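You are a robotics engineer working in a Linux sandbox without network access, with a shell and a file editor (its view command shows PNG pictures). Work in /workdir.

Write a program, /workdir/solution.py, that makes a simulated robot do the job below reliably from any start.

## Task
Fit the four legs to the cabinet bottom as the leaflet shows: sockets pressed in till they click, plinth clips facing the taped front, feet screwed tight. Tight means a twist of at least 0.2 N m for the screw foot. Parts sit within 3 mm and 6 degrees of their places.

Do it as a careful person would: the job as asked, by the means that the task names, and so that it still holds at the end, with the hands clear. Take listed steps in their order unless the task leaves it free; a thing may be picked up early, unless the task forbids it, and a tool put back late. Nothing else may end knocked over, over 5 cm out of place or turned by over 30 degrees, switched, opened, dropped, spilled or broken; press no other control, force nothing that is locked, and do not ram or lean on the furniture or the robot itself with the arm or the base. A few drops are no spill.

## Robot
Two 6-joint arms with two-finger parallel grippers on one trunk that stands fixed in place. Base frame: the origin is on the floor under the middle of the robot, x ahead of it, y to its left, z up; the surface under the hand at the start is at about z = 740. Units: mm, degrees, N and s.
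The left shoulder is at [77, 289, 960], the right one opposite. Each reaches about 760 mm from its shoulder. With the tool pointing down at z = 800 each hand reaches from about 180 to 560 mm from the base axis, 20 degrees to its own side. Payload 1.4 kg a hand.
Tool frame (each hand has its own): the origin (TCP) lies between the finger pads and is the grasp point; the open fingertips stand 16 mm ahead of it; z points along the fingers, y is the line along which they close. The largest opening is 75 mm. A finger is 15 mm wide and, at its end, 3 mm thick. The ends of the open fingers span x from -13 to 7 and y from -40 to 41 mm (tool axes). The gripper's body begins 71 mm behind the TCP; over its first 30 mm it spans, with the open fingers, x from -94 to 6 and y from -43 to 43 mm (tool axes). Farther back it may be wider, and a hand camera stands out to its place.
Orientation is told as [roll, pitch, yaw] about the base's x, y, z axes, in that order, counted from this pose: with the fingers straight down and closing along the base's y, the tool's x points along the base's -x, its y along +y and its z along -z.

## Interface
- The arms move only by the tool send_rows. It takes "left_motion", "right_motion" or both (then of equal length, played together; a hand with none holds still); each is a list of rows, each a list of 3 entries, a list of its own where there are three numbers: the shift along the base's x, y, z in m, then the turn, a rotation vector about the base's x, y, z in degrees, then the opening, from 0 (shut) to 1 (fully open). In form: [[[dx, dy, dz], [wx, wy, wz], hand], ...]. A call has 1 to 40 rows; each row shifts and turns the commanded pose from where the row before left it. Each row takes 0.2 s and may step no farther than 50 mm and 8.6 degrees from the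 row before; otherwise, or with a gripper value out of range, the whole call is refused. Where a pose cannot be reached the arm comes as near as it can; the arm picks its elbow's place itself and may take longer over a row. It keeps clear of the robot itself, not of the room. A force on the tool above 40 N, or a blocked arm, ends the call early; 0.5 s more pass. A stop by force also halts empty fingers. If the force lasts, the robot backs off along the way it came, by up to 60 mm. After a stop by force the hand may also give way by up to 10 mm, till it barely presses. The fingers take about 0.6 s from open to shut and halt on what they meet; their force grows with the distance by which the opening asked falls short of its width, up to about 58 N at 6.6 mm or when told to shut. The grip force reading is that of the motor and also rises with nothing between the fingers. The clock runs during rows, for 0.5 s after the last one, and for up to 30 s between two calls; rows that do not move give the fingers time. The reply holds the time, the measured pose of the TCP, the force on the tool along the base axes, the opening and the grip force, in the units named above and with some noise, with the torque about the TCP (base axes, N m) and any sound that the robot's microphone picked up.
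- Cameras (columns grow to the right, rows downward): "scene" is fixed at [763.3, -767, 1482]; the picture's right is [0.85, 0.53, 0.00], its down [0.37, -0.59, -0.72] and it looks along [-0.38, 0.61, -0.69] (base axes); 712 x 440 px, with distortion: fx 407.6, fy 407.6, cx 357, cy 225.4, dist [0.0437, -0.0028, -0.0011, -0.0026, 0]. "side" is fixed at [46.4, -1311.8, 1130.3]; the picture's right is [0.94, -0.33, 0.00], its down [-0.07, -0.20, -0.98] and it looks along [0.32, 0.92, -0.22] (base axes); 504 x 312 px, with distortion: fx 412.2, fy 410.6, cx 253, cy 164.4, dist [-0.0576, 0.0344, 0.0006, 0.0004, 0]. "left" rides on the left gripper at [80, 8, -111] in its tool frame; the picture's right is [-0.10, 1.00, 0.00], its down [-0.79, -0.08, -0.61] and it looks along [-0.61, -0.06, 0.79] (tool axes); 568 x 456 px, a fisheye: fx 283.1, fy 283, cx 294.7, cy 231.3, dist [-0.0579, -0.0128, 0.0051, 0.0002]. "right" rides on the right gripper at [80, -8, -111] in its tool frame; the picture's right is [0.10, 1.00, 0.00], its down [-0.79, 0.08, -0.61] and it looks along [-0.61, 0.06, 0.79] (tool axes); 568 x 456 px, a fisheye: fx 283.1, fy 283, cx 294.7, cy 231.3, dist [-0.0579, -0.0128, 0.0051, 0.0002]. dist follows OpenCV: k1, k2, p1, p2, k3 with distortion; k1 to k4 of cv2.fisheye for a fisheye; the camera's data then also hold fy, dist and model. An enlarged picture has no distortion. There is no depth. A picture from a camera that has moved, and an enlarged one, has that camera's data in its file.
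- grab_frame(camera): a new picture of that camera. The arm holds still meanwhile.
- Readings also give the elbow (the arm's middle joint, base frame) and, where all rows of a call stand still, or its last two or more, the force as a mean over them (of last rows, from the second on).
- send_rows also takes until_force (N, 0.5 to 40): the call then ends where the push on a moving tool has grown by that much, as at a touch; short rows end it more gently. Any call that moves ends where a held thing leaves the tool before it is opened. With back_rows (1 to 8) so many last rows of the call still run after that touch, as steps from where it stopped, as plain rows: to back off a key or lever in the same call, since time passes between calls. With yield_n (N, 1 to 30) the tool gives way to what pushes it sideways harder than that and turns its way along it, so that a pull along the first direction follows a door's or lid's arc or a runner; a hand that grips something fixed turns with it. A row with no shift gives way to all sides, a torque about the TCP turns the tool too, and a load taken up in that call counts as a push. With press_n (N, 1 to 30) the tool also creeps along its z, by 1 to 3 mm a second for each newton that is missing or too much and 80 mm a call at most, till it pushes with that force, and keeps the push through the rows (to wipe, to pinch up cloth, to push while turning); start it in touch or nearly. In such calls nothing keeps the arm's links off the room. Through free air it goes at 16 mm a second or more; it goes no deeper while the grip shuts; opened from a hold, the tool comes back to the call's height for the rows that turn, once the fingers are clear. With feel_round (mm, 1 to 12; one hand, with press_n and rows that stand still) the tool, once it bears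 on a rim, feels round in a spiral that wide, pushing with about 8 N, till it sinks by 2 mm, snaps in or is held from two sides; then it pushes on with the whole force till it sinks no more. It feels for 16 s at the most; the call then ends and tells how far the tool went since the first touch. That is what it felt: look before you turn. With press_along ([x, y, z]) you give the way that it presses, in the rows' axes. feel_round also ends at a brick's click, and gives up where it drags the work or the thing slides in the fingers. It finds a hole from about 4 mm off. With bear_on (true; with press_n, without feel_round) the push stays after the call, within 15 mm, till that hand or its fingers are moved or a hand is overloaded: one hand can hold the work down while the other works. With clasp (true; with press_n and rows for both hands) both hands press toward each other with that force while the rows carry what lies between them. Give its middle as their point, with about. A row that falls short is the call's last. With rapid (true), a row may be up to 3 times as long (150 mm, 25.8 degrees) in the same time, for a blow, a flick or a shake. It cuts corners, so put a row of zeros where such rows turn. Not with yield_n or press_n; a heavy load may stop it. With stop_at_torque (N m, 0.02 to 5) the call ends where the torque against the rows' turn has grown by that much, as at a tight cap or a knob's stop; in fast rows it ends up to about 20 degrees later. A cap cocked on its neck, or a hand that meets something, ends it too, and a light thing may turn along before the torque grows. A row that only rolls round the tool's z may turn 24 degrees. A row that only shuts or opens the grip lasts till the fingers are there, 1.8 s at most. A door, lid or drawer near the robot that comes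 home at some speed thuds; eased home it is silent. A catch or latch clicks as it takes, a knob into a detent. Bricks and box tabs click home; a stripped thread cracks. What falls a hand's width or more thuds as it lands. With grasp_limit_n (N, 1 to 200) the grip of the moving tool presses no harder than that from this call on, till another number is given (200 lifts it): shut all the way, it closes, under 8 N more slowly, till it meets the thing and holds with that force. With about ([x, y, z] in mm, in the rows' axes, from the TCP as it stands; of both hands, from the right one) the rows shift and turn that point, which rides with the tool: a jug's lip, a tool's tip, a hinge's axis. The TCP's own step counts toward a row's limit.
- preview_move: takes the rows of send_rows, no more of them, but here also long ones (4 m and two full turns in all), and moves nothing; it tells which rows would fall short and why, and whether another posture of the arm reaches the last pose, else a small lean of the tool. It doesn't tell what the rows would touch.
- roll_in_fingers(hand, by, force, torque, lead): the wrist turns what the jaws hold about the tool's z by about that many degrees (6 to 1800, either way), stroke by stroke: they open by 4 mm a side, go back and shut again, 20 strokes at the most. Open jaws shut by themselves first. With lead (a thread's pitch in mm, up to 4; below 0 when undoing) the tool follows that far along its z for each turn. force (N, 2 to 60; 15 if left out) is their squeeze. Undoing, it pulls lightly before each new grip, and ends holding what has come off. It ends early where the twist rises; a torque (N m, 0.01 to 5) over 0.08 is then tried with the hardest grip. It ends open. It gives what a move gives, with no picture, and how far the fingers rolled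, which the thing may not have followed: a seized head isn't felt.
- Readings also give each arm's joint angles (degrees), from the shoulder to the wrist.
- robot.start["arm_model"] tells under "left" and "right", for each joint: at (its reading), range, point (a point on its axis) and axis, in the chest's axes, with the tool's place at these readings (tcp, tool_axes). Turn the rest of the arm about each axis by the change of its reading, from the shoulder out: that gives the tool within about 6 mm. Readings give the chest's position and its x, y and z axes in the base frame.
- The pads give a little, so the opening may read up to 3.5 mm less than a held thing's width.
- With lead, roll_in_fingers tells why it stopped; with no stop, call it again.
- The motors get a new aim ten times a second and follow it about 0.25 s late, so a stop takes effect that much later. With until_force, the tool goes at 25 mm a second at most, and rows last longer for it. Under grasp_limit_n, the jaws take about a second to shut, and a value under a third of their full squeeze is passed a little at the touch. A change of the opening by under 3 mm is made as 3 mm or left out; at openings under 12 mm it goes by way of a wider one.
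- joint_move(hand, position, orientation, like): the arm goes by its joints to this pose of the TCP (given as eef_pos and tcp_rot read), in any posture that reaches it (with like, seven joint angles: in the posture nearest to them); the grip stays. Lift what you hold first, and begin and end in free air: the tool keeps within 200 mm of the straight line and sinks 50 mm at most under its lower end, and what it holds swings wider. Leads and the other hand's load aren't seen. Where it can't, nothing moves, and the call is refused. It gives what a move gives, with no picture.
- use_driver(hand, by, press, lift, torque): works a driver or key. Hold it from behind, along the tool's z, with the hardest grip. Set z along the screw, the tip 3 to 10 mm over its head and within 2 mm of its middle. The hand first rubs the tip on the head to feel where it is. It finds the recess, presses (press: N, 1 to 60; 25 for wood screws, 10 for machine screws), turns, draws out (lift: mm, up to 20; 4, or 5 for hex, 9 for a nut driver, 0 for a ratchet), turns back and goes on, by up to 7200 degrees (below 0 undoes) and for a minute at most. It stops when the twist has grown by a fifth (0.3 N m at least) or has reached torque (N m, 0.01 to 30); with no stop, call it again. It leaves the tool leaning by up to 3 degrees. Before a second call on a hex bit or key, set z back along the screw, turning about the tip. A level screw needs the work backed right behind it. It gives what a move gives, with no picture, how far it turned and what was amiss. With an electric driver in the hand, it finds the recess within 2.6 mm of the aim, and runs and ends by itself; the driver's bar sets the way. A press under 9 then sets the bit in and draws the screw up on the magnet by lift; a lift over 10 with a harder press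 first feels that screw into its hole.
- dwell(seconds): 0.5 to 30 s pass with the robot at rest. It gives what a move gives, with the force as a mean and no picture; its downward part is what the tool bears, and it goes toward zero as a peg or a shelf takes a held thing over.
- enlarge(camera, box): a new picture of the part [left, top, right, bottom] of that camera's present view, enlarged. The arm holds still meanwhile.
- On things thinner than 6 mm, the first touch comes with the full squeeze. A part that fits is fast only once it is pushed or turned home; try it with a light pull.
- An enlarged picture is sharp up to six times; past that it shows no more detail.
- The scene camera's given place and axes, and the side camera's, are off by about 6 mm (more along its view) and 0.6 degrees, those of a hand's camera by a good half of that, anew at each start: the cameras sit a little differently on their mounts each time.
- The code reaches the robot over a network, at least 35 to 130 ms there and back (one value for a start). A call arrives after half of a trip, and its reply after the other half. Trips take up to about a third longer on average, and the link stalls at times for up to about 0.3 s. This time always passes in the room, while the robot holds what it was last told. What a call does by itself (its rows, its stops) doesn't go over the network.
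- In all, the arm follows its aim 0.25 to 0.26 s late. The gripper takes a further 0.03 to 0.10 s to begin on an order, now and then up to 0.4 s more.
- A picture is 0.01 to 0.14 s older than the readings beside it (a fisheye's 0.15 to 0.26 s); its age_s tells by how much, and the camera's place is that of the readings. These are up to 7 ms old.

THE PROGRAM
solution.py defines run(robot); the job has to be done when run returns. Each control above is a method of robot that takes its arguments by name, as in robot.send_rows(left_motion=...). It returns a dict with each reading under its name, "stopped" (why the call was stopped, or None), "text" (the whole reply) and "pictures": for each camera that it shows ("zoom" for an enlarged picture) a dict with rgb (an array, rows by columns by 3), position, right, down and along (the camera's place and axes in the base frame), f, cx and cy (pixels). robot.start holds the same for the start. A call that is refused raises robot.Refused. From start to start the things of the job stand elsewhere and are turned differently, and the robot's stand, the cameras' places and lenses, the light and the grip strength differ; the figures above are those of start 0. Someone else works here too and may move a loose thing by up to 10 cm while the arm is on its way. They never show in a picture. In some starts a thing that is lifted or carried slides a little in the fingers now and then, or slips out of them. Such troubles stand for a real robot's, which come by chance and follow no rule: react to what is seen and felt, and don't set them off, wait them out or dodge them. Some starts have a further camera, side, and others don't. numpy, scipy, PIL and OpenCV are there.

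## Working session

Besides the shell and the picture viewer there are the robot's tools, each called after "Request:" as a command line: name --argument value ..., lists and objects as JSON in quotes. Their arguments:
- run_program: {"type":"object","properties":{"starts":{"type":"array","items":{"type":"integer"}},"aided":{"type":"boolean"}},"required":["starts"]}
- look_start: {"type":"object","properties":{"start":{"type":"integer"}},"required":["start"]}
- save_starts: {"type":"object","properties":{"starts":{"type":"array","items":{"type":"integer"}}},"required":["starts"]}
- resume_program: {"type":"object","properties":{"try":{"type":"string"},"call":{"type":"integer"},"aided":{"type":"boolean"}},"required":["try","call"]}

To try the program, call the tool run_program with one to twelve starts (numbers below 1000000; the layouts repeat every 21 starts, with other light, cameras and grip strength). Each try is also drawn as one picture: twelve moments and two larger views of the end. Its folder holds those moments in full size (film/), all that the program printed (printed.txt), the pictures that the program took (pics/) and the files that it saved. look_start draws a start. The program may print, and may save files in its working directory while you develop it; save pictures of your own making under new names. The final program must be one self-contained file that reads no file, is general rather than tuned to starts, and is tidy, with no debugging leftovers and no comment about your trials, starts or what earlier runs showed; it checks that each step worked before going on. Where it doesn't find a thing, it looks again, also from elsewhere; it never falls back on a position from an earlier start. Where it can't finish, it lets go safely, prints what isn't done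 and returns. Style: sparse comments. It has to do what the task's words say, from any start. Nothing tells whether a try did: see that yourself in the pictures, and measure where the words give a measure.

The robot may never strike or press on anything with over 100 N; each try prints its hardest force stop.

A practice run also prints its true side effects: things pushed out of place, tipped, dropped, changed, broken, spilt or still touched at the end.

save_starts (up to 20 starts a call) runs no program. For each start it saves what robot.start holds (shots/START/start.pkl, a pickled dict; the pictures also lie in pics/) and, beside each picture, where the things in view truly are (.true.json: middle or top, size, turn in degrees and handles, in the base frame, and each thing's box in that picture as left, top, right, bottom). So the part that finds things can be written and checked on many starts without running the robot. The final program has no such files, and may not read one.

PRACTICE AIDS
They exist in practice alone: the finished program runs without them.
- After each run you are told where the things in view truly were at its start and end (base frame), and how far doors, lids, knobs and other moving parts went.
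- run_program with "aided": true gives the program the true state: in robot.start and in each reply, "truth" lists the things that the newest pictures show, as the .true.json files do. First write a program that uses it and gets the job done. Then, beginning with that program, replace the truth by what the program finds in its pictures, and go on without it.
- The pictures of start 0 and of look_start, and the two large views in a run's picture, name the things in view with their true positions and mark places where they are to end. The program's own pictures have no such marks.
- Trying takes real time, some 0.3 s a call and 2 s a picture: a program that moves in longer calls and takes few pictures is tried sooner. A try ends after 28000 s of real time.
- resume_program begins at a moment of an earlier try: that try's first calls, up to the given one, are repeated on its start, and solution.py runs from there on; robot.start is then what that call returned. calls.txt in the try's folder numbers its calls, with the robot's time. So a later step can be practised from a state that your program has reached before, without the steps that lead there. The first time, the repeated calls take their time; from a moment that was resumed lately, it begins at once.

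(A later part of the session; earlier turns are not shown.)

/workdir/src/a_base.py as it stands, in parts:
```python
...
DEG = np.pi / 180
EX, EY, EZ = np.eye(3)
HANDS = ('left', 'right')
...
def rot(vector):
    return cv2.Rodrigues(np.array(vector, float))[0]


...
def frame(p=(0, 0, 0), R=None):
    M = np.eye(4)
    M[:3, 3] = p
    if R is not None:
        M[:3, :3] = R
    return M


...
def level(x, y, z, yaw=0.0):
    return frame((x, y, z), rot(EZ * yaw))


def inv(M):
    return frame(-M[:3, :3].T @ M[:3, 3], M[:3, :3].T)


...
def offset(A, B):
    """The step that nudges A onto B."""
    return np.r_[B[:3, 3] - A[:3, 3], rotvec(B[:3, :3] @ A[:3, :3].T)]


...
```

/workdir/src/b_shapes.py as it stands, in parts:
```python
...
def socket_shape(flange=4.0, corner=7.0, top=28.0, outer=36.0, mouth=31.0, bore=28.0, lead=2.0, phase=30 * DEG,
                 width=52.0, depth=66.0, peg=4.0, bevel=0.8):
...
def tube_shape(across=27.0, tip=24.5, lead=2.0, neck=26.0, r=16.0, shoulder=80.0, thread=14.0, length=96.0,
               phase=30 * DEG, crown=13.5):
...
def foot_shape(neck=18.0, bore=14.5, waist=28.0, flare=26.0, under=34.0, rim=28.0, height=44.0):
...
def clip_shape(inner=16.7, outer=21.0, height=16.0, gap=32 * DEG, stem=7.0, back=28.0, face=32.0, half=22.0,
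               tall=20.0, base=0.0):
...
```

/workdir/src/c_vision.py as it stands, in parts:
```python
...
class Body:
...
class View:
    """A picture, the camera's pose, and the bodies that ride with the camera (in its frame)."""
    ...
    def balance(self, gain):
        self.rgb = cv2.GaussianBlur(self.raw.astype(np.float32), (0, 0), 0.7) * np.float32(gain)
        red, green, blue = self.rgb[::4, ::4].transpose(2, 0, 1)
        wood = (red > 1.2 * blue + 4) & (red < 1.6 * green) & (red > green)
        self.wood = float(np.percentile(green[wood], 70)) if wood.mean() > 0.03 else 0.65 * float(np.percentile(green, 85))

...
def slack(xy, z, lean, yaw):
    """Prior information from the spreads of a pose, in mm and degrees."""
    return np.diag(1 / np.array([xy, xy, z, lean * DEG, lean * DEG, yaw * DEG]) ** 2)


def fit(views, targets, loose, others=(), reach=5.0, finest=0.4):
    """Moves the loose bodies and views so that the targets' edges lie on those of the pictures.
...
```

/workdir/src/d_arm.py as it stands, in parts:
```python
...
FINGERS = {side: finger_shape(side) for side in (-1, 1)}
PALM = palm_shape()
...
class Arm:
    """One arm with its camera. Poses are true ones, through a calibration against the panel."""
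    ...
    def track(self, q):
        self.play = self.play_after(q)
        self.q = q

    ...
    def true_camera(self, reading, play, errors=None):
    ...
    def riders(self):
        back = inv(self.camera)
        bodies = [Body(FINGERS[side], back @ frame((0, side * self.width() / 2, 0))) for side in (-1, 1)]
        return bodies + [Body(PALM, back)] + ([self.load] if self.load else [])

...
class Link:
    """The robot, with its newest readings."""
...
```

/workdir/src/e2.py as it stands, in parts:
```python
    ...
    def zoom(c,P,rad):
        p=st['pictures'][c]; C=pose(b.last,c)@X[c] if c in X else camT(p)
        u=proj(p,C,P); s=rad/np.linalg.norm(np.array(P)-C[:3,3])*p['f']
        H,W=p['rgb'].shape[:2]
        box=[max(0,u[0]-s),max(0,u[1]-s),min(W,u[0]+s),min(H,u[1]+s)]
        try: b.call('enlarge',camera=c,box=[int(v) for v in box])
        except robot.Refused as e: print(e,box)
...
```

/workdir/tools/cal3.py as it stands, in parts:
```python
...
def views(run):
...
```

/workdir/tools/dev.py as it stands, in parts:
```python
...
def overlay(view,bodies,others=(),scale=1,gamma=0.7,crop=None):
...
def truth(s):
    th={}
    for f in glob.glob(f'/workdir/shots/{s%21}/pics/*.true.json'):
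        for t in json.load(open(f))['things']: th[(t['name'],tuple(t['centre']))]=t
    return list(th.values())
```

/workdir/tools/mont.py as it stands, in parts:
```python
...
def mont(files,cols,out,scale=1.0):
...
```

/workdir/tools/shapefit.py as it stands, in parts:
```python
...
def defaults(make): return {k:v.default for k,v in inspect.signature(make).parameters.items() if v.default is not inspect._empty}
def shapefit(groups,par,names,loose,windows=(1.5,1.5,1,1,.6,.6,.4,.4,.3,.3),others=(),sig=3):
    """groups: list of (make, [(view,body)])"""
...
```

```bash
cd /workdir && cat src/devlog.py src/e3.py tools/dev.py tools/shapefit.py tools/cal3.py tools/mont.py; ls runs; ls runs/005_start0/pics | head -80
```

```text
import pickle, time
LOG = []
_call = Link.call
def _logged(self, name, **kw):
    t = time.time(); r = _call(self, name, **kw)
    LOG.append((name, kw, {k: v for k, v in r.items() if k != 'pictures'}, time.time() - t)); return r
Link.call = _logged
np.set_printoptions(precision=2, suppress=True, linewidth=200)
_f = open('dev.txt', 'w')
def say(*a): print(*a, file=_f, flush=True)
def save(**kw): pickle.dump(dict(log=LOG, **kw), open('log.pkl', 'wb'))
def thin(v):
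    return dict(raw=v.raw, pose=v.pose, focal=v.focal, centre=v.centre, model=v.model, dist=v.dist, reading=v.reading, play=v.play)
def run(robot):
    link = Link(robot); arms = {h: Arm(link, h) for h in HANDS}; out = {h: [] for h in HANDS}
    def hop(arm, q):
        path = np.linspace(arm.q, q, 9)[1:]
        low = min(min(M[2, 3], (M @ arm.camera)[2, 3]) for M in map(arm.pose_at, path))
        if low < 880:
            mid = arm.joints_for(tool_pose((380, arm.side * 200, 960), -arm.side * .3, .15))[0]; path = [mid, q]
        r = arm.sweep(path, wait=3)
        if r['stopped']: say('stopped', r['stopped'])
    def park(arm): hop(arm, arm.joints_for(tool_pose((290, arm.side * 420, 980), arm.side * .4, .1))[0])
    for a in arms.values(): a.opening = 75; park(a)
    panel = None
    for arm in arms.values():
        hop(arm, arm.joints_for(tool_pose((440, arm.side * 90, 990), -arm.side * 30 * DEG, 15 * DEG))[0])
        v = arm.look(); b = v.raw[..., 2]
        v.balance(white_gain(v.raw[b >= np.percentile(b, 92)]))
        P = find_panel(v)
        if panel is None: panel = Body(PANEL, P)
        v.pose = panel.pose @ inv(P) @ v.pose
        share, H = sight_panel(v, panel, rough=True)
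        G = apply(panel.pose, np.stack([*np.meshgrid(np.arange(-80, 81, 20), np.arange(-100, 101, 20)), np.zeros((11, 9))], -1))
        uv, seen = v.project(G); seen[seen] = ~v.hidden(G[seen], ())
        arm.gain = white_gain(v.colours(uv, v.raw)[seen].astype(float))
        say(arm.name, 'first', share, P[:3, 3], yaw_of(P) / DEG, arm.gain)
        arm.calibrate(v, H); out[arm.name].append(('cal', thin(v), share, H))
        for q in panel_poses(arm, panel, 11):
            hop(arm, q); v = arm.look(); p0 = v.pose
            share, H = sight_panel(v, panel)
            d = offset(p0 @ inv(arm.camera), v.pose @ inv(arm.camera))
            say((q / DEG).round(), '%.2f' % share, d[:3], d[3:] / DEG)
            if share > .7: arm.calibrate(v, H)
            out[arm.name].append(('cal', thin(v), share, H))
        dx, dy = panel.pose[:2, 3] - (480, 0)
        for x, y, z, hd, t in ((430, 190, 930, 55, 15), (330, 320, 940, 0, 0), (420, 470, 930, -50, 15), (530, 400, 910, -15, 32), (540, 250, 910, 15, 32)):
            M = tool_pose((x + .7 * dx, arm.side * y + dy, z), arm.side * hd * DEG, t * DEG)
            while arm.joints_for(M)[1] < 5: M = frame((-10, 0, 0)) @ M
            hop(arm, arm.joints_for(M)[0]); out[arm.name].append(('survey', thin(arm.look()), 0, None))
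        park(arm)
    save(out=out, panel=panel.pose, arms={h: dict(errors=a.errors, gain=a.gain, mount=a.mount) for h, a in arms.items()}, start={k: v for k, v in robot.start.items()})
import sys,glob,json,pickle,time
sys.path.insert(0,'/workdir/tools')
from mont import mont
for _f in sorted(glob.glob('/workdir/src/[a-z]_*.py')): exec(compile(open(_f).read(),_f,'exec'))
np.set_printoptions(precision=2,suppress=True,linewidth=200)
def loadpic(f):
    p=json.load(open(f[:-4]+'.json')); p['rgb']=cv2.imread(f)[:,:,::-1].copy(); return p
def overlay(view,bodies,others=(),scale=1,gamma=0.7,crop=None):
    im=(255*(view.raw[:,:,::-1]/255.)**gamma).astype(np.uint8)
    im=cv2.resize(im,None,fx=scale,fy=scale,interpolation=cv2.INTER_CUBIC); alluv=[]
    for b in bodies:
        e=Edges(view,b,[o for o in list(bodies)+list(others) if o not in view.riders],1)
        if e.count:
            alluv.append(e.uv)
            for u,o in zip(e.uv,e.outer):
                x,y=np.rint((u+.5)*scale-.5).astype(int); im[max(y,0):y+2,max(x,0):x+2]=(0,255,0) if o else (255,0,255)
    if crop and alluv:
        u=np.vstack(alluv)*scale; c=(u.min(0)+u.max(0))/2; r=max((u.max(0)-u.min(0)).max()*.6,30)
        im=cv2.warpAffine(im,np.array([[crop/2/r,0,crop/2-c[0]*crop/2/r],[0,crop/2/r,crop/2-c[1]*crop/2/r]]),(crop,crop),flags=cv2.INTER_LINEAR)
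    return im
def truth(s):
    th={}
    for f in glob.glob(f'/workdir/shots/{s%21}/pics/*.true.json'):
        for t in json.load(open(f))['things']: th[(t['name'],tuple(t['centre']))]=t
    return list(th.values())
import inspect
def variants(make,par,names):
    rec=[]; orig=Shape.edge
    def edge(self,a,b,na,nb,smooth=False):
        n0=len(self.samples); orig(self,a,b,na,nb,smooth); rec.append(len(self.samples)-n0)
    Shape.edge=edge; base=make(**par); raw=np.array(base.samples)[:,:3]; keep=base.distance(raw)>-0.3; out=[]
    for n in names:
        it=iter(rec)
        def edge2(self,a,b,na,nb,smooth=False):
            c=next(it)
            for t in (np.arange(c)+.5)/c: self.samples.append(np.r_[a+t*(b-a),unit(b-a),na,nb,smooth])
        Shape.edge=edge2; s=make(**{**par,n:par[n]+1e-3}); out.append((np.array(s.samples)[:,:3]-raw)[keep]/1e-3)
    Shape.edge=orig; return base,np.array(out)
def defaults(make): return {k:v.default for k,v in inspect.signature(make).parameters.items() if v.default is not inspect._empty}
def shapefit(groups,par,names,loose,windows=(1.5,1.5,1,1,.6,.6,.4,.4,.3,.3),others=(),sig=3):
    """groups: list of (make, [(view,body)])"""
    idx={t:slice(len(names)+6*i,len(names)+6*i+6) for i,t in enumerate(loose)}; first={t:t.pose for t in loose}; N=len(names)+6*len(loose); p0=dict(par)
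    for w in windows:
        H=np.zeros((N,N)); g=np.zeros(N); rs=[]
        for i,n in enumerate(names): H[i,i]=1/sig**2; g[i]=(par[n]-p0[n])/sig**2
        for t,pr in loose.items(): H[idx[t],idx[t]]=pr; g[idx[t]]=pr@offset(first[t],t.pose)
        for make,pairs in groups:
            base,dP=variants(make,par,names)
            for v,b in pairs: b.shape=base
            for v,b in pairs:
                e=Edges(v,b,[o for o in others if o is not b],w*2.5)
                if e.count<6: continue
                e.match(w); r,Jb,Jv=e.linearise()
                ii=np.abs(e.points[:,None]-base.points).sum(2).argmin(1)
                J=np.zeros((len(r),N)); J[:,:len(names)]=np.einsum('kni,ni->nk',dP[:,ii]@b.pose[:3,:3].T,Jb[:,:3])
                if b in loose: J[:,idx[b]]=Jb
                if v in loose and Jv is not None: J[:,idx[v]]=Jv
                wt=e.weight/(1+(r/(e.window*.6))**2)/(.5*e.window)**2; H+=J.T@(wt[:,None]*J); g+=J.T@(wt*r); rs.append(abs(r[e.weight>.3]))
        d=-np.linalg.solve(H,g)
        for i,n in enumerate(names): par[n]+=d[i]
        for t in loose: t.pose=nudge(t.pose,d[idx[t]])
    sd=np.sqrt(np.diag(np.linalg.inv(H)))
    print('medres %.2f px'%np.median(np.concatenate(rs)),' '.join('%s=%.2f(%.2f)'%(n,par[n],sd[i]) for i,n in enumerate(names)))
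    return par
exec(open('/workdir/tools/dev.py').read())
sys.path.insert(0,'src'); import kin0
FING={s:finger_shape(s) for s in(-1,1)}; PALM=palm_shape()
def riders(X,w): return [Body(FING[s],inv(X)@frame((0,s*w/2,0))) for s in(-1,1)]+[Body(PALM,inv(X))]
def views(run):
    log=pickle.load(open(run+'/log.pkl','rb')); fs=[f for f in sorted(glob.glob(run+'/pics/*.png')) if '000_' not in f]; out=[]; qs={'left':[],'right':[]}
    for n,kw,r,_ in log:
        if n=='send_rows':
            last=r
            for h in qs: qs[h].append(np.array(r[h+'_joint angles'])[kin0.J]*DEG)
        if n in('grab_frame','enlarge'):
            h=kw['camera']; p=loadpic(fs.pop(0))
            if h not in qs: out.append(None); continue
            M=kin0.pose(last,h); C=camera_pose(p); v=View(p,C,riders=riders(inv(M)@C,last[h+'_gripper_width']))
            v.h,v.M,v.C,v.qs,v.w=h,M,C,np.array(qs[h]),last[h+'_gripper_width']; out.append(v)
    return out
if __name__=='__main__':
  for s,P in ((0,level(453,1,758,175*DEG)),(10,level(433,-17,758,-84*DEG))):
    V=views(f'runs/004_start{s}'); pan=Body(panel_shape(),P); ims=[]; t=time.time(); sh=[]
    for v in V:
        fit([v],[pan],{v:slack(10,10,4,4)},reach=40,finest=3)
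        a,H=fit([v],[pan],{v:slack(10,10,4,4)},reach=6); v.H=H[v]; v.share=a[pan]; sh.append(a[pan])
    print(time.time()-t,np.array(sh))
    pickle.dump((V,P),open(f'v/cal{s}.pkl','wb'))
  mont([overlay(v,[pan]+v.riders[:2],crop=500,scale=2) for v in V[1::12]],4,'v/a.png')
import sys,cv2,numpy as np
def mont(files,cols,out,scale=1.0):
    ims=[cv2.imread(f) if isinstance(f,str) else f for f in files]
    ims=[i for i in ims if i is not None]
    ims=[cv2.resize(i,None,fx=scale,fy=scale,interpolation=cv2.INTER_CUBIC if scale>1 else cv2.INTER_AREA) for i in ims]
    h=max(i.shape[0] for i in ims); w=max(i.shape[1] for i in ims)
    rows=(len(ims)+cols-1)//cols
    M=np.zeros((rows*h,cols*w,3),np.uint8)
    for k,i in enumerate(ims):
        M[k//cols*h:k//cols*h+i.shape[0],k%cols*w:k%cols*w+i.shape[1]]=i
    cv2.imwrite(out,M)
if __name__=='__main__':
    mont(sys.argv[4:],int(sys.argv[2]),sys.argv[1],float(sys.argv[3]))
002_start0
003_start0
004_start0
004_start10
005_start0
006_start0
006_start1
006_start11
006_start13
006_start14
006_start17
006_start18
006_start19
006_start4
006_start5
006_start7
006_start8
000_left.json
000_left.png
000_right.json
000_right.png
000_scene.json
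000_scene.png
000_side.json
000_side.png
003_zoom.json
003_zoom.png
004_zoom.json
004_zoom.png
007_zoom.json
007_zoom.png
008_zoom.json
008_zoom.png
010_zoom.json
010_zoom.png
013_zoom.json
013_zoom.png
015_zoom.json
015_zoom.png
017_zoom.json
017_zoom.png
019_zoom.json
019_zoom.png
021_zoom.json
021_zoom.png
024_zoom.json
024_zoom.png
026_zoom.json
026_zoom.png
029_zoom.json
029_zoom.png
031_zoom.json
031_zoom.png
034_zoom.json
034_zoom.png
036_zoom.json
036_zoom.png
039_zoom.json
039_zoom.png
042_zoom.json
042_zoom.png
044_zoom.json
044_zoom.png
047_zoom.json
047_zoom.png
051_zoom.json
051_zoom.png
053_zoom.json
053_zoom.png
056_zoom.json
056_zoom.png
058_zoom.json
058_zoom.png
061_zoom.json
061_zoom.png
063_zoom.json
063_zoom.png
066_zoom.json
066_zoom.png
069_zoom.json
069_zoom.png
072_zoom.json
072_zoom.png
074_zoom.json
074_zoom.png
```

View /workdir/start0/pics/000_scene.png

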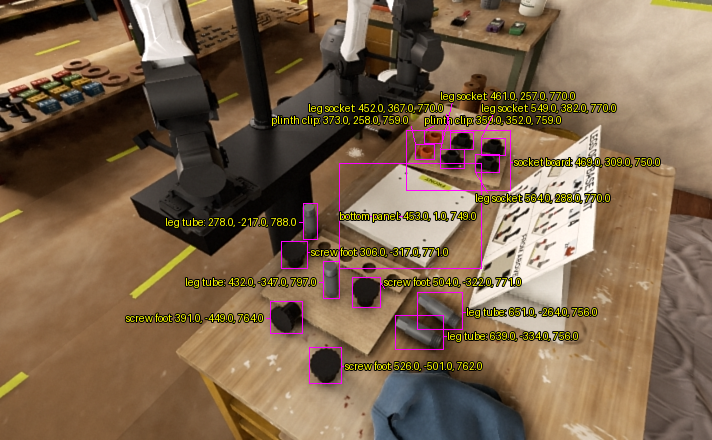

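```bash
cd /workdir && f=($(ls runs/005_start0/pics/*zoom.png)) && python3 tools/mont.py v/a.png 4 0.7 ${f[@]:10:12} && python3 tools/mont.py v/b.png 4 0.7 ${f[@]:22:8}
```

```text
(no output)
```

View /workdir/v/a.png

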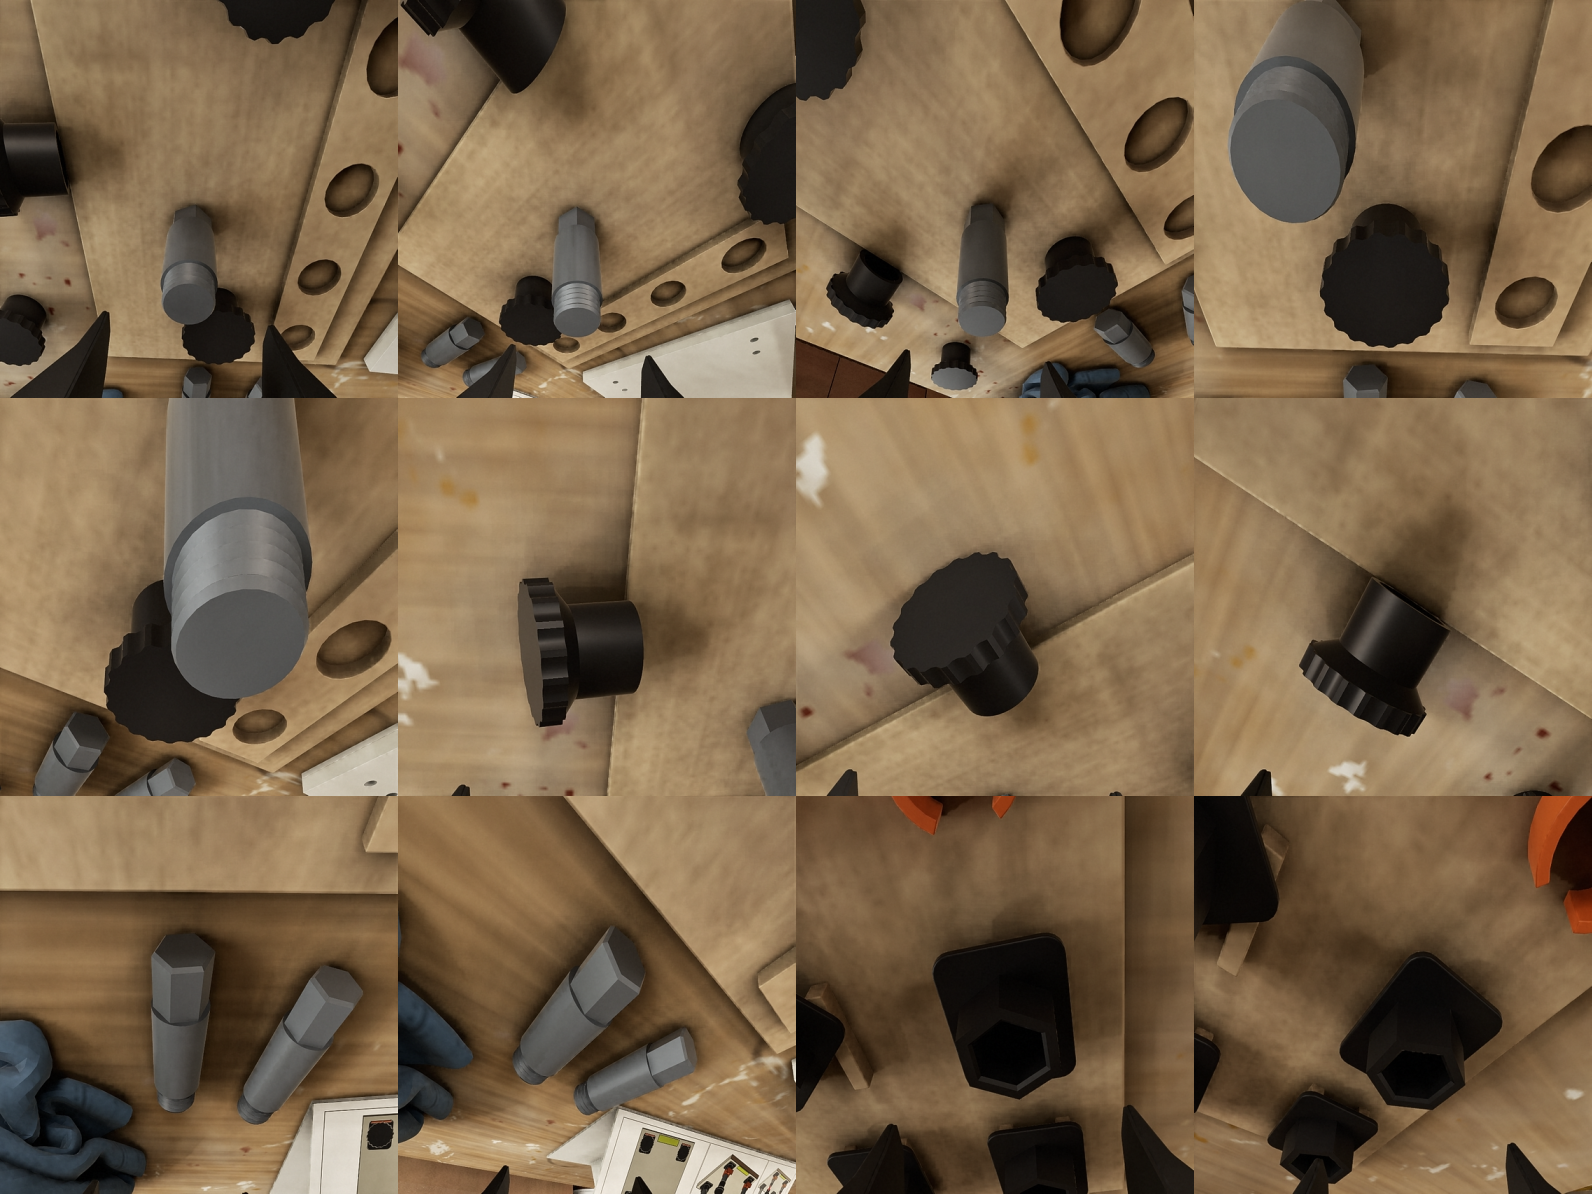

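View /workdir/v/b.png

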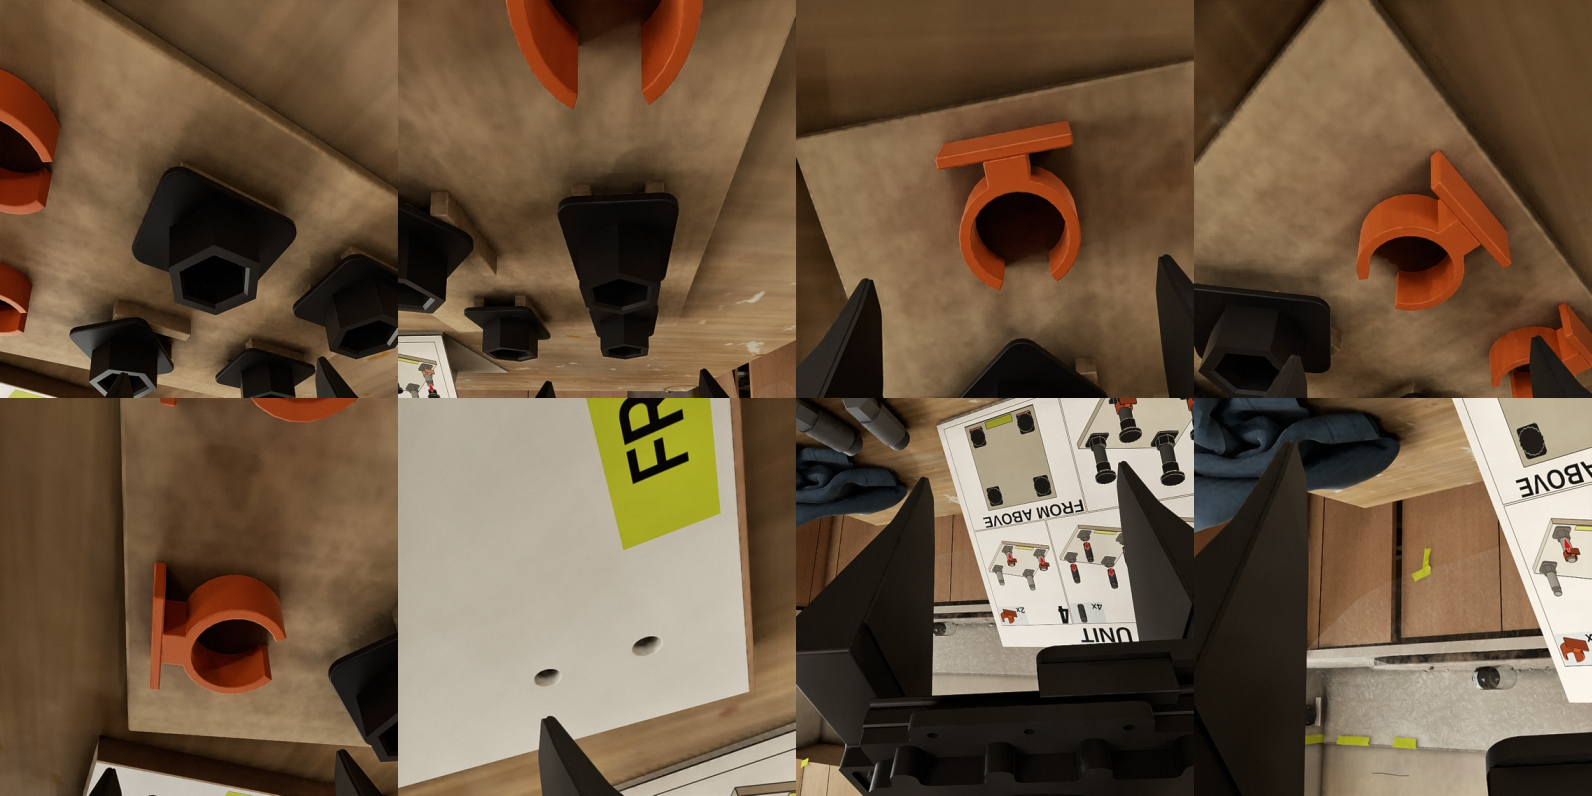

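```bash
cd /workdir && cat >> tools/dev.py <<'E'
class Fake:
    def __init__(self,start): self.start=start
def offline(run):
    D=pickle.load(open(run+'/log.pkl','rb')); link=Link(Fake(D['start'])); arms={h:Arm(link,h) for h in HANDS}
    for h,a in arms.items():
        for k,v in D['arms'][h].items(): setattr(a,k,v)
    return D,link,arms
def thick(t,arm,w=75):
    p=dict(rgb=t['raw'],f=t['focal'][0],fy=t['focal'][1],cx=t['centre'][0],cy=t['centre'][1],model=t['model'],dist=t['dist'])
    back=inv(arm.camera)
    v=View(p,t['pose'],arm.gain,[Body(FINGERS[s],back@frame((0,s*w/2,0))) for s in(-1,1)]+[Body(PALM,back)]); v.reading,v.play=t['reading'],t['play']; return v
def truepanel(s):
    t=[t for t in truth(s) if 'panel' in t['name']][0]; return level(*t['centre'][:2],758,t['turn']*DEG if 'turn' in t else t['yaw']*DEG)
E
cat > tools/f1.py <<'E'
exec(open('/workdir/tools/cal3.py').read().split("if __name__")[0])
exec(open('/workdir/tools/shapefit.py').read())
D,link,arms=offline('runs/006_start0')
for t in truth(0): print(t)
E
python3 tools/f1.py 2>&1 | cut -c1-300 | head -30
```

```text
{'name': 'bottom panel', 'centre': [453.0, 1.0, 749.0], 'size': [264.0, 300.0, 18.0], 'yaw': 175.0, 'tilt': 0, 'foot_top_z': [740.0, 758.0], 'box': [121, 117, 357, 282]}
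{'name': 'leg tube', 'centre': [432.0, -347.0, 797.0], 'size': [32.0, 32.0, 96.0], 'yaw': -41.0, 'tilt': 0, 'foot_top_z': [749.0, 845.0], 'box': [44, 204, 79, 250]}
{'name': 'leg tube', 'centre': [278.0, -217.0, 788.0], 'size': [32.0, 32.0, 96.0], 'yaw': -80.0, 'tilt': 0, 'foot_top_z': [740.0, 836.0], 'box': [47, 110, 102, 161]}
{'name': 'leg tube', 'centre': [639.0, -334.0, 756.0], 'size': [32.0, 32.0, 96.0], 'yaw': -91.0, 'tilt': 90, 'foot_top_z': [738.0, 774.0], 'box': [102, 266, 129, 304]}
{'name': 'leg tube', 'centre': [651.0, -264.0, 756.0], 'size': [32.0, 32.0, 96.0], 'yaw': 79.0, 'tilt': 90, 'foot_top_z': [734.0, 777.0], 'box': [129, 273, 152, 310]}
{'name': 'plinth clip', 'centre': [359.0, 352.0, 759.0], 'size': [44.0, 52.0, 20.0], 'yaw': -81.0, 'tilt': 0, 'foot_top_z': [749.0, 769.0], 'box': [463, 134, 502, 181]}
{'name': 'plinth clip', 'centre': [373.0, 258.0, 759.0], 'size': [44.0, 52.0, 20.0], 'yaw': -81.0, 'tilt': 0, 'foot_top_z': [749.0, 769.0], 'box': [405, 138, 446, 186]}
{'name': 'leg socket', 'centre': [549.0, 382.0, 770.0], 'size': [52.0, 66.0, 38.0], 'yaw': -81.0, 'tilt': 0, 'foot_top_z': [751.0, 788.0], 'box': [447, 244, 478, 279]}
{'name': 'leg socket', 'centre': [564.0, 288.0, 770.0], 'size': [52.0, 66.0, 38.0], 'yaw': -81.0, 'tilt': 0, 'foot_top_z': [751.0, 788.0]}
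{'name': 'leg socket', 'centre': [452.0, 367.0, 770.0], 'size': [52.0, 66.0, 38.0], 'yaw': -81.0, 'tilt': 0, 'foot_top_z': [751.0, 788.0], 'box': [457, 194, 491, 236]}
{'name': 'leg socket', 'centre': [461.0, 257.0, 770.0], 'size': [52.0, 66.0, 38.0], 'yaw': 50.0, 'tilt': 0, 'foot_top_z': [751.0, 788.0], 'box': [391, 195, 437, 242]}
{'name': 'screw foot', 'centre': [306.0, -317.0, 771.0], 'size': [58.0, 58.0, 44.0], 'yaw': 141.0, 'tilt': 0, 'foot_top_z': [749.0, 793.0], 'box': [34, 136, 71, 183]}
{'name': 'screw foot', 'centre': [391.0, -449.0, 764.0], 'size': [58.0, 58.0, 44.0], 'yaw': -176.0, 'tilt': 75, 'foot_top_z': [724.0, 804.0], 'box': [27, 187, 51, 218]}
{'name': 'screw foot', 'centre': [504.0, -322.0, 771.0], 'size': [58.0, 58.0, 44.0], 'yaw': 105.0, 'tilt': 0, 'foot_top_z': [749.0, 793.0], 'box': [74, 231, 103, 265]}
{'name': 'screw foot', 'centre': [526.0, -501.0, 762.0], 'size': [58.0, 58.0, 44.0], 'yaw': -140.0, 'tilt': 0, 'foot_top_z': [740.0, 784.0], 'box': [42, 239, 64, 265]}
{'name': 'socket board', 'centre': [469.0, 309.0, 750.0], 'size': [220.0, 280.0, 21.0], 'yaw': -81.0, 'tilt': 0, 'foot_top_z': [740.0, 761.0], 'box': [363, 106, 511, 287]}
```

```bash
cd /workdir && cat > tools/f1.py <<'E'
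exec(open('/workdir/tools/cal3.py').read().split("if __name__")[0])
exec(open('/workdir/tools/shapefit.py').read())
D,link,arms=offline('runs/006_start0')
W=D['panel']@inv(level(453,1,758,175*DEG))
V=views('runs/005_start0')
for v in V:
    if v is None: continue
    a=arms[v.h]; a.q=v.qs[0]; a.play=np.zeros(3)
    for q in v.qs: a.track(q)
    v.pose=inv(W)@a.true_camera(v.M,a.play); v.balance(a.gain)
pickle.dump(V,open('v/close.pkl','wb'))
T,F,S,C=tube_shape(),foot_shape(),socket_shape(),clip_shape()
def lying(c,az,tilt,mid,roll=0): return frame(c,rot(EZ*az*DEG)@rot(EY*tilt*DEG)@rot(EZ*roll*DEG))@frame((0,0,-mid))
B={'tube':(Body(T,level(432,-347,749,-41*DEG)),[10,11,12,13,14]),'foot':(Body(F,level(504,-322,749,0)),[13,12]),
'lfoot':(Body(F,lying((391,-449,764),-86,75,22)),[15,16,17]),'ltube':(Body(T,lying((639,-334,756),0,90,48)),[18,19]),
'sock':(Body(S,level(452,367,761,-81*DEG)),[20,21,22,23]),'clip':(Body(C,level(373,258,749,-81*DEG)@frame((0,6,0))),[24,25,26])}
ims=[]
for n,(b,ii) in B.items():
    for i in ii[:2]: ims.append(overlay(V[i],[b],scale=2,crop=380))
mont(ims,4,'v/a.png')
E
python3 tools/f1.py
```

```text
(no output)
```

View /workdir/v/a.png

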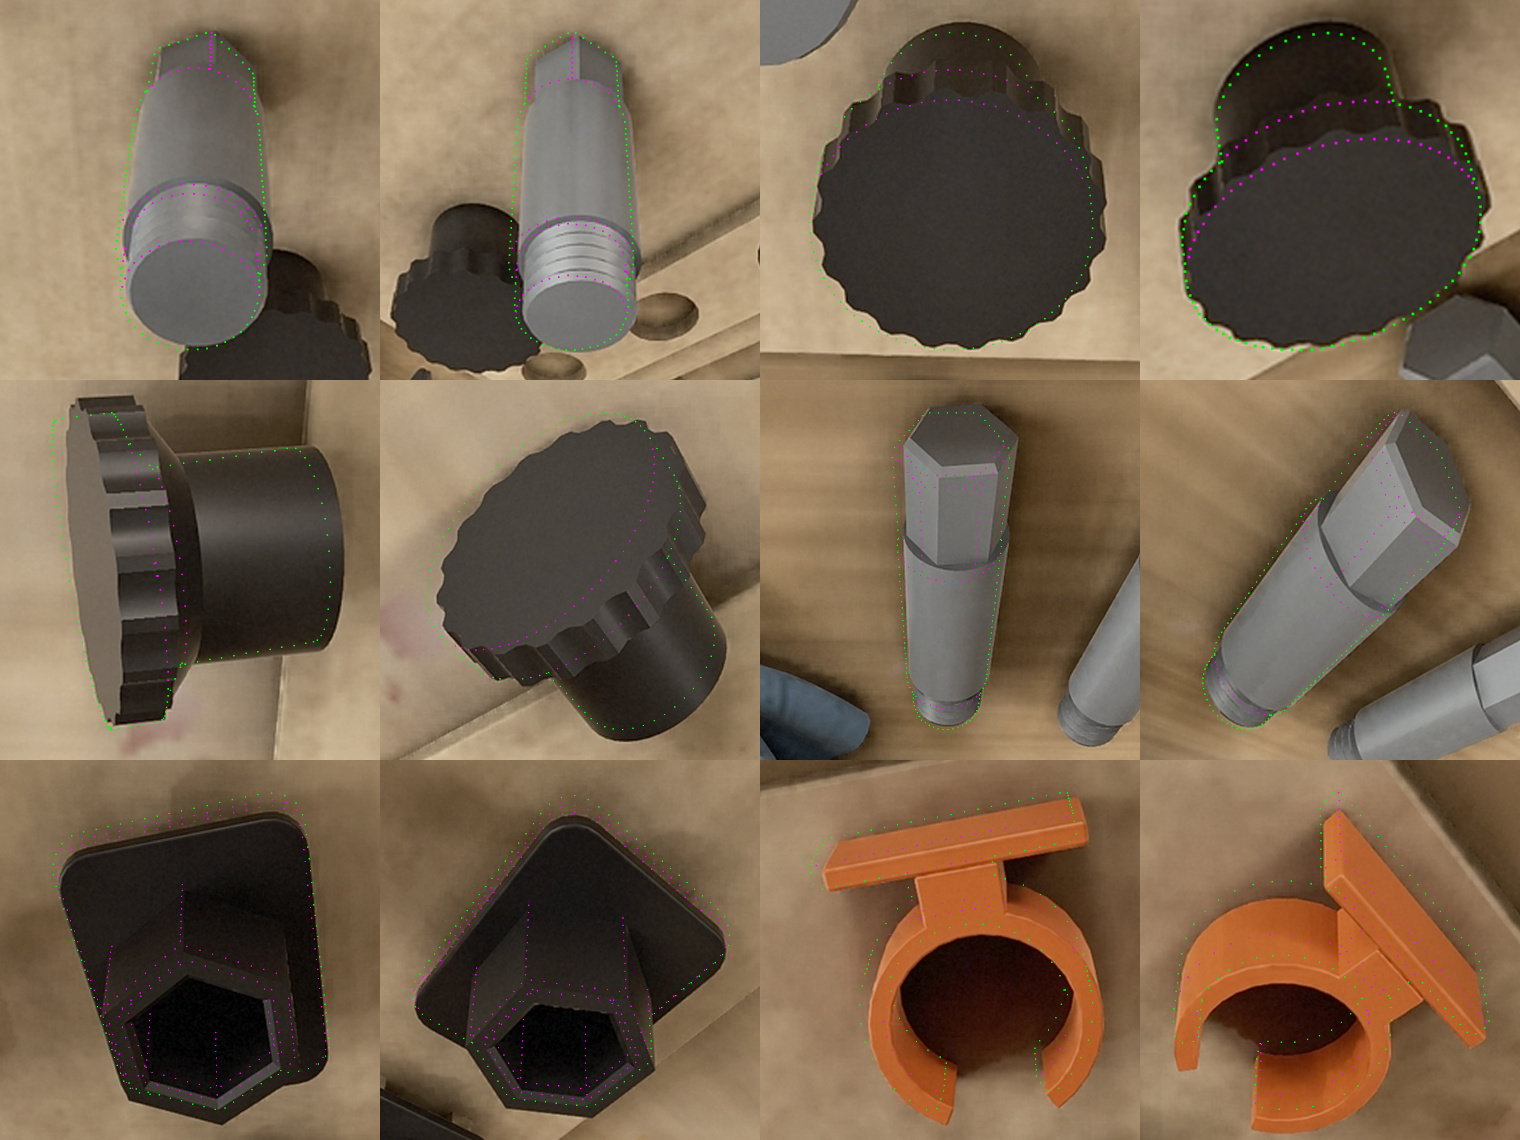

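```bash
cd /workdir && cat > tools/f2.py <<'E'
exec(open('/workdir/tools/dev.py').read())
exec(open('/workdir/tools/shapefit.py').read())
V=pickle.load(open('v/close.pkl','rb'))
T,F,S,C=tube_shape(),foot_shape(),socket_shape(),clip_shape()
def lying(c,az,tilt,mid,roll=0): return frame(c,rot(EZ*az*DEG)@rot(EY*tilt*DEG)@rot(EZ*roll*DEG))@frame((0,0,-mid))
B={'tube':(Body(T,level(432,-347,749,-41*DEG)),[10,11,12,13,14]),'foot':(Body(F,level(504,-322,749,0)),[13,12,11]),
'lfoot':(Body(F,lying((391,-449,764),-86,75,22)),[15,16,17]),'ltube':(Body(T,lying((639,-334,756),0,90,48,10)),[18,19]),
'sock':(Body(S,level(452,367,761,-81*DEG)),[20,21,22,23]),'clip':(Body(C,level(373,258,749,-81*DEG)@frame((0,6,0))),[24,25,26])}
ims=[]
for n,(b,ii) in B.items():
    vs=[V[i] for i in ii]; p0=b.pose
    lo={b:slack(3,1,.3 if n[0]!='l' else 3,3),**{v:slack(1,1,.2,.2) for v in vs}}
    sh,_=fit(vs,[b],lo,reach=4); print(n,sh[b],offset(p0,b.pose)*[1,1,1,57,57,57])
def go(make,keys,names,fixed={},win=(1.5,1.5,1,1,.6,.6,.4,.4,.3,.3,.3)):
    par={**defaults(make),**fixed}; pairs=[(V[i],B[k][0]) for k in keys for i in B[k][1]]
    lo={B[k][0]:slack(3,1,.3 if k[0]!='l' else 3,5) for k in keys}; lo.update({v:slack(1,1,.2,.2) for v,_ in pairs})
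    par=shapefit([(make,pairs)],par,names,lo,win)
    for v,b in pairs: b.shape=make(**par)
    return [overlay(v,[b],scale=3,crop=500) for v,b in pairs]
a=go(tube_shape,['tube','ltube'],'across tip lead neck r shoulder thread crown'.split())
b=go(foot_shape,['foot','lfoot'],'neck waist flare under rim'.split())
c=go(socket_shape,['sock'],'flange corner top outer mouth bore lead bevel'.split())
d=go(clip_shape,['clip'],'inner outer height gap stem back face half tall'.split())
mont([a[1],a[4],a[5],b[3],b[5],c[0],c[2],d[0],d[1]],3,'v/a.png')
E
python3 tools/f2.py
```

```text
tube 0.6258911176632136 [-0.55  1.52 -0.66 -0.21  0.07 -1.6 ]
foot 0.7288015094997811 [-3.88  1.26  2.78 -0.05  0.3   2.5 ]
lfoot 0.6719200687659797 [-0.39  1.15  1.97  0.21 -3.35 -3.28]
ltube 0.680860913353558 [-4.15  1.95  0.76  5.14 -0.2  -1.2 ]
sock 0.8261257279779032 [ 2.42  0.99  0.47  0.27 -0.08 -0.47]
clip 0.6796694143907954 [ 0.89  1.96  1.05  0.24 -0.53 -0.32]
medres 0.16 px across=26.38(0.12) tip=24.60(0.29) lead=1.73(0.18) neck=24.98(0.12) r=15.93(0.04) shoulder=78.07(0.07) thread=14.14(0.04) crown=13.17(0.05)
medres 0.49 px neck=18.68(0.04) waist=27.02(0.06) flare=28.09(0.12) under=33.96(0.04) rim=28.69(0.05)
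medres 0.10 px flange=3.31(0.05) corner=7.68(0.09) top=27.11(0.06) outer=38.21(0.05) mouth=29.82(0.07) bore=26.85(0.07) lead=1.54(0.05) bevel=0.44(0.03)
medres 0.22 px inner=16.77(0.08) outer=20.78(0.10) height=19.59(0.12) gap=0.53(0.00) stem=7.00(0.07) back=27.91(0.13) face=31.89(0.15) half=21.73(0.11) tall=19.42(0.16)
```

View /workdir/v/a.png

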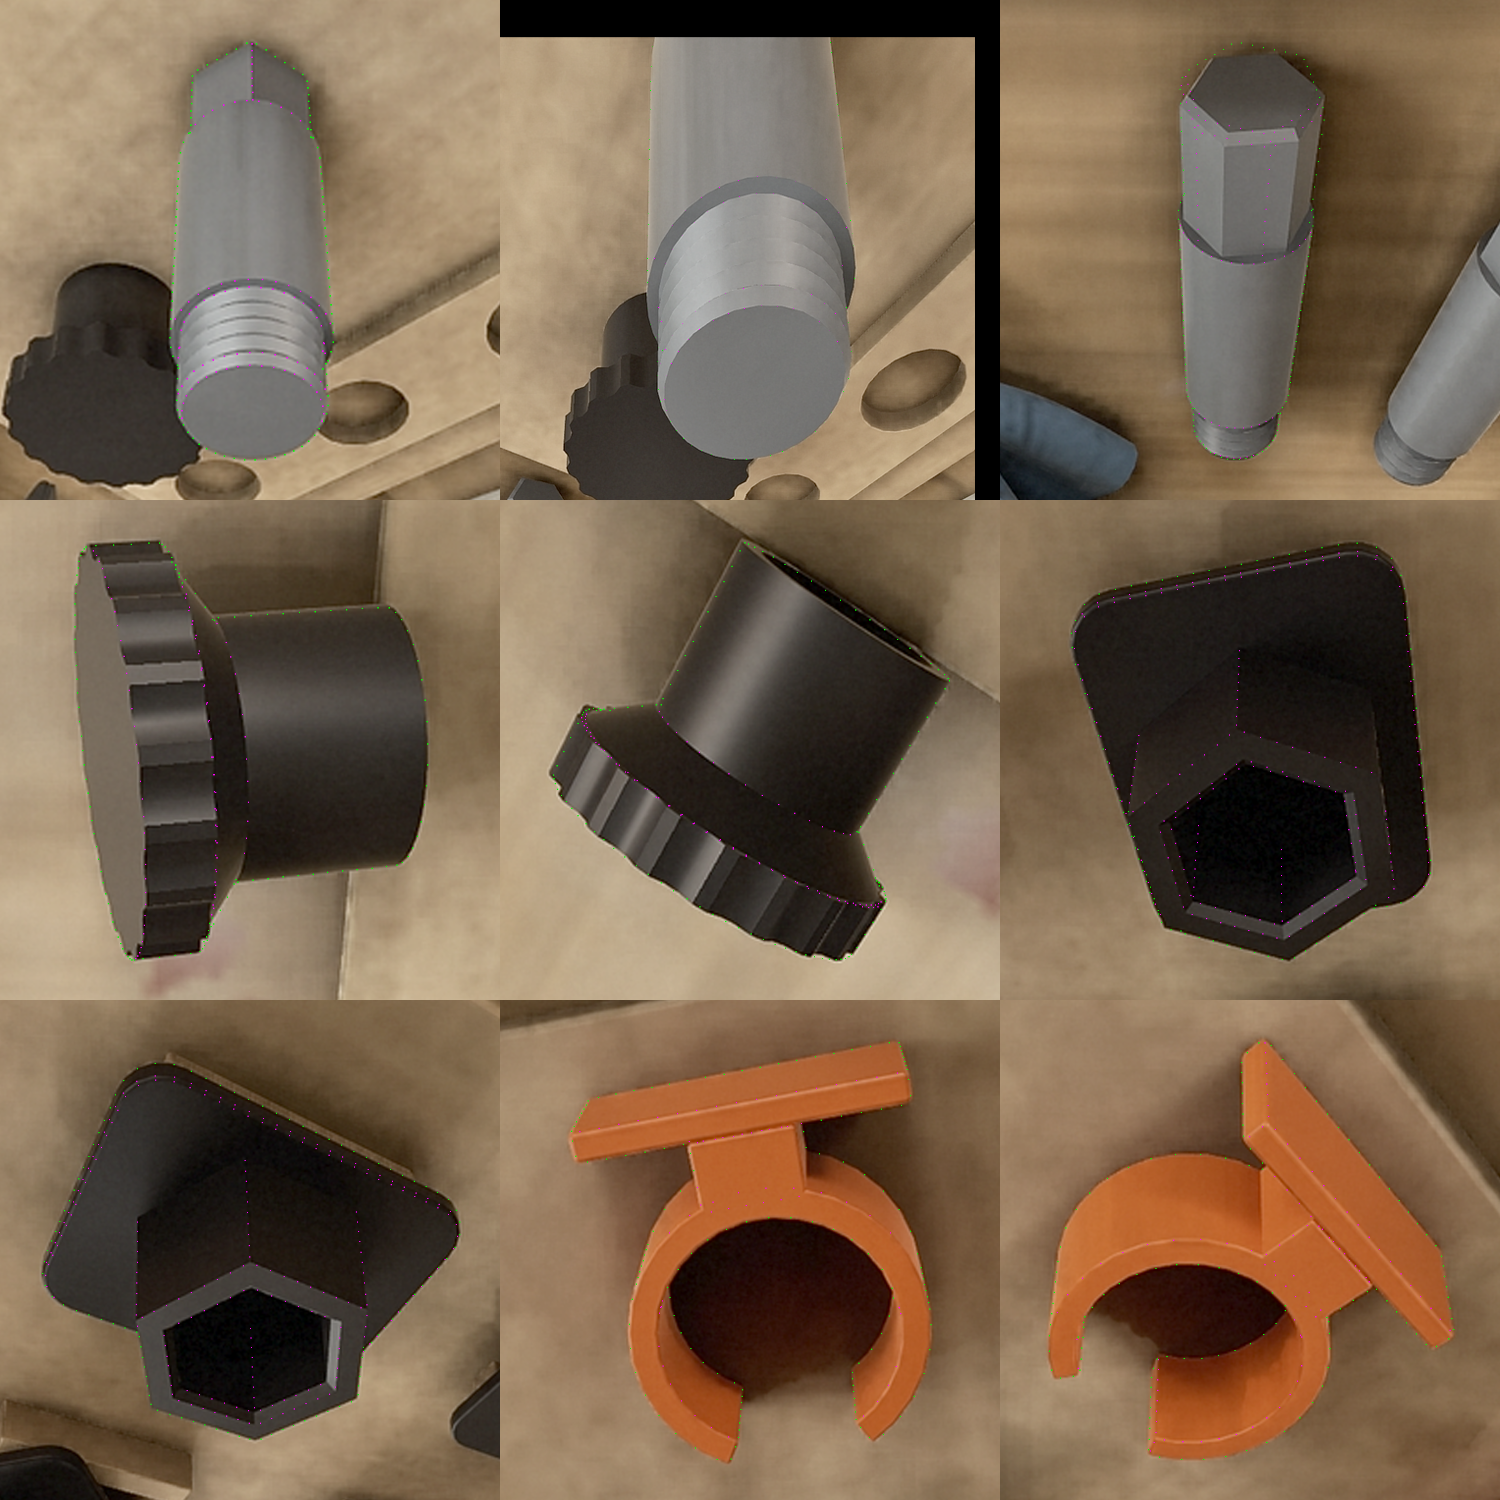

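```bash
cd /workdir && cat > tools/f3.py <<'E'
exec(open('/workdir/tools/dev.py').read())
V=pickle.load(open('v/close.pkl','rb'))
f=sorted(glob.glob('runs/005_start0/pics/*zoom.png'))
g=lambda x:(255*(cv2.imread(x)/255.)**.55).astype(np.uint8)
mont([g(x) for x in f[:5]]+[overlay(V[i],V[i].riders[:2],gamma=.5) for i in (5,7,9)],4,'v/a.png',0.8)
print([ (V[i].w,V[i].h) for i in range(5,10)])
E
python3 tools/f3.py
```

```text
[(0.0, 'right'), (19.0, 'right'), (37.0, 'right'), (56.0, 'right'), (75.0, 'right')]
```

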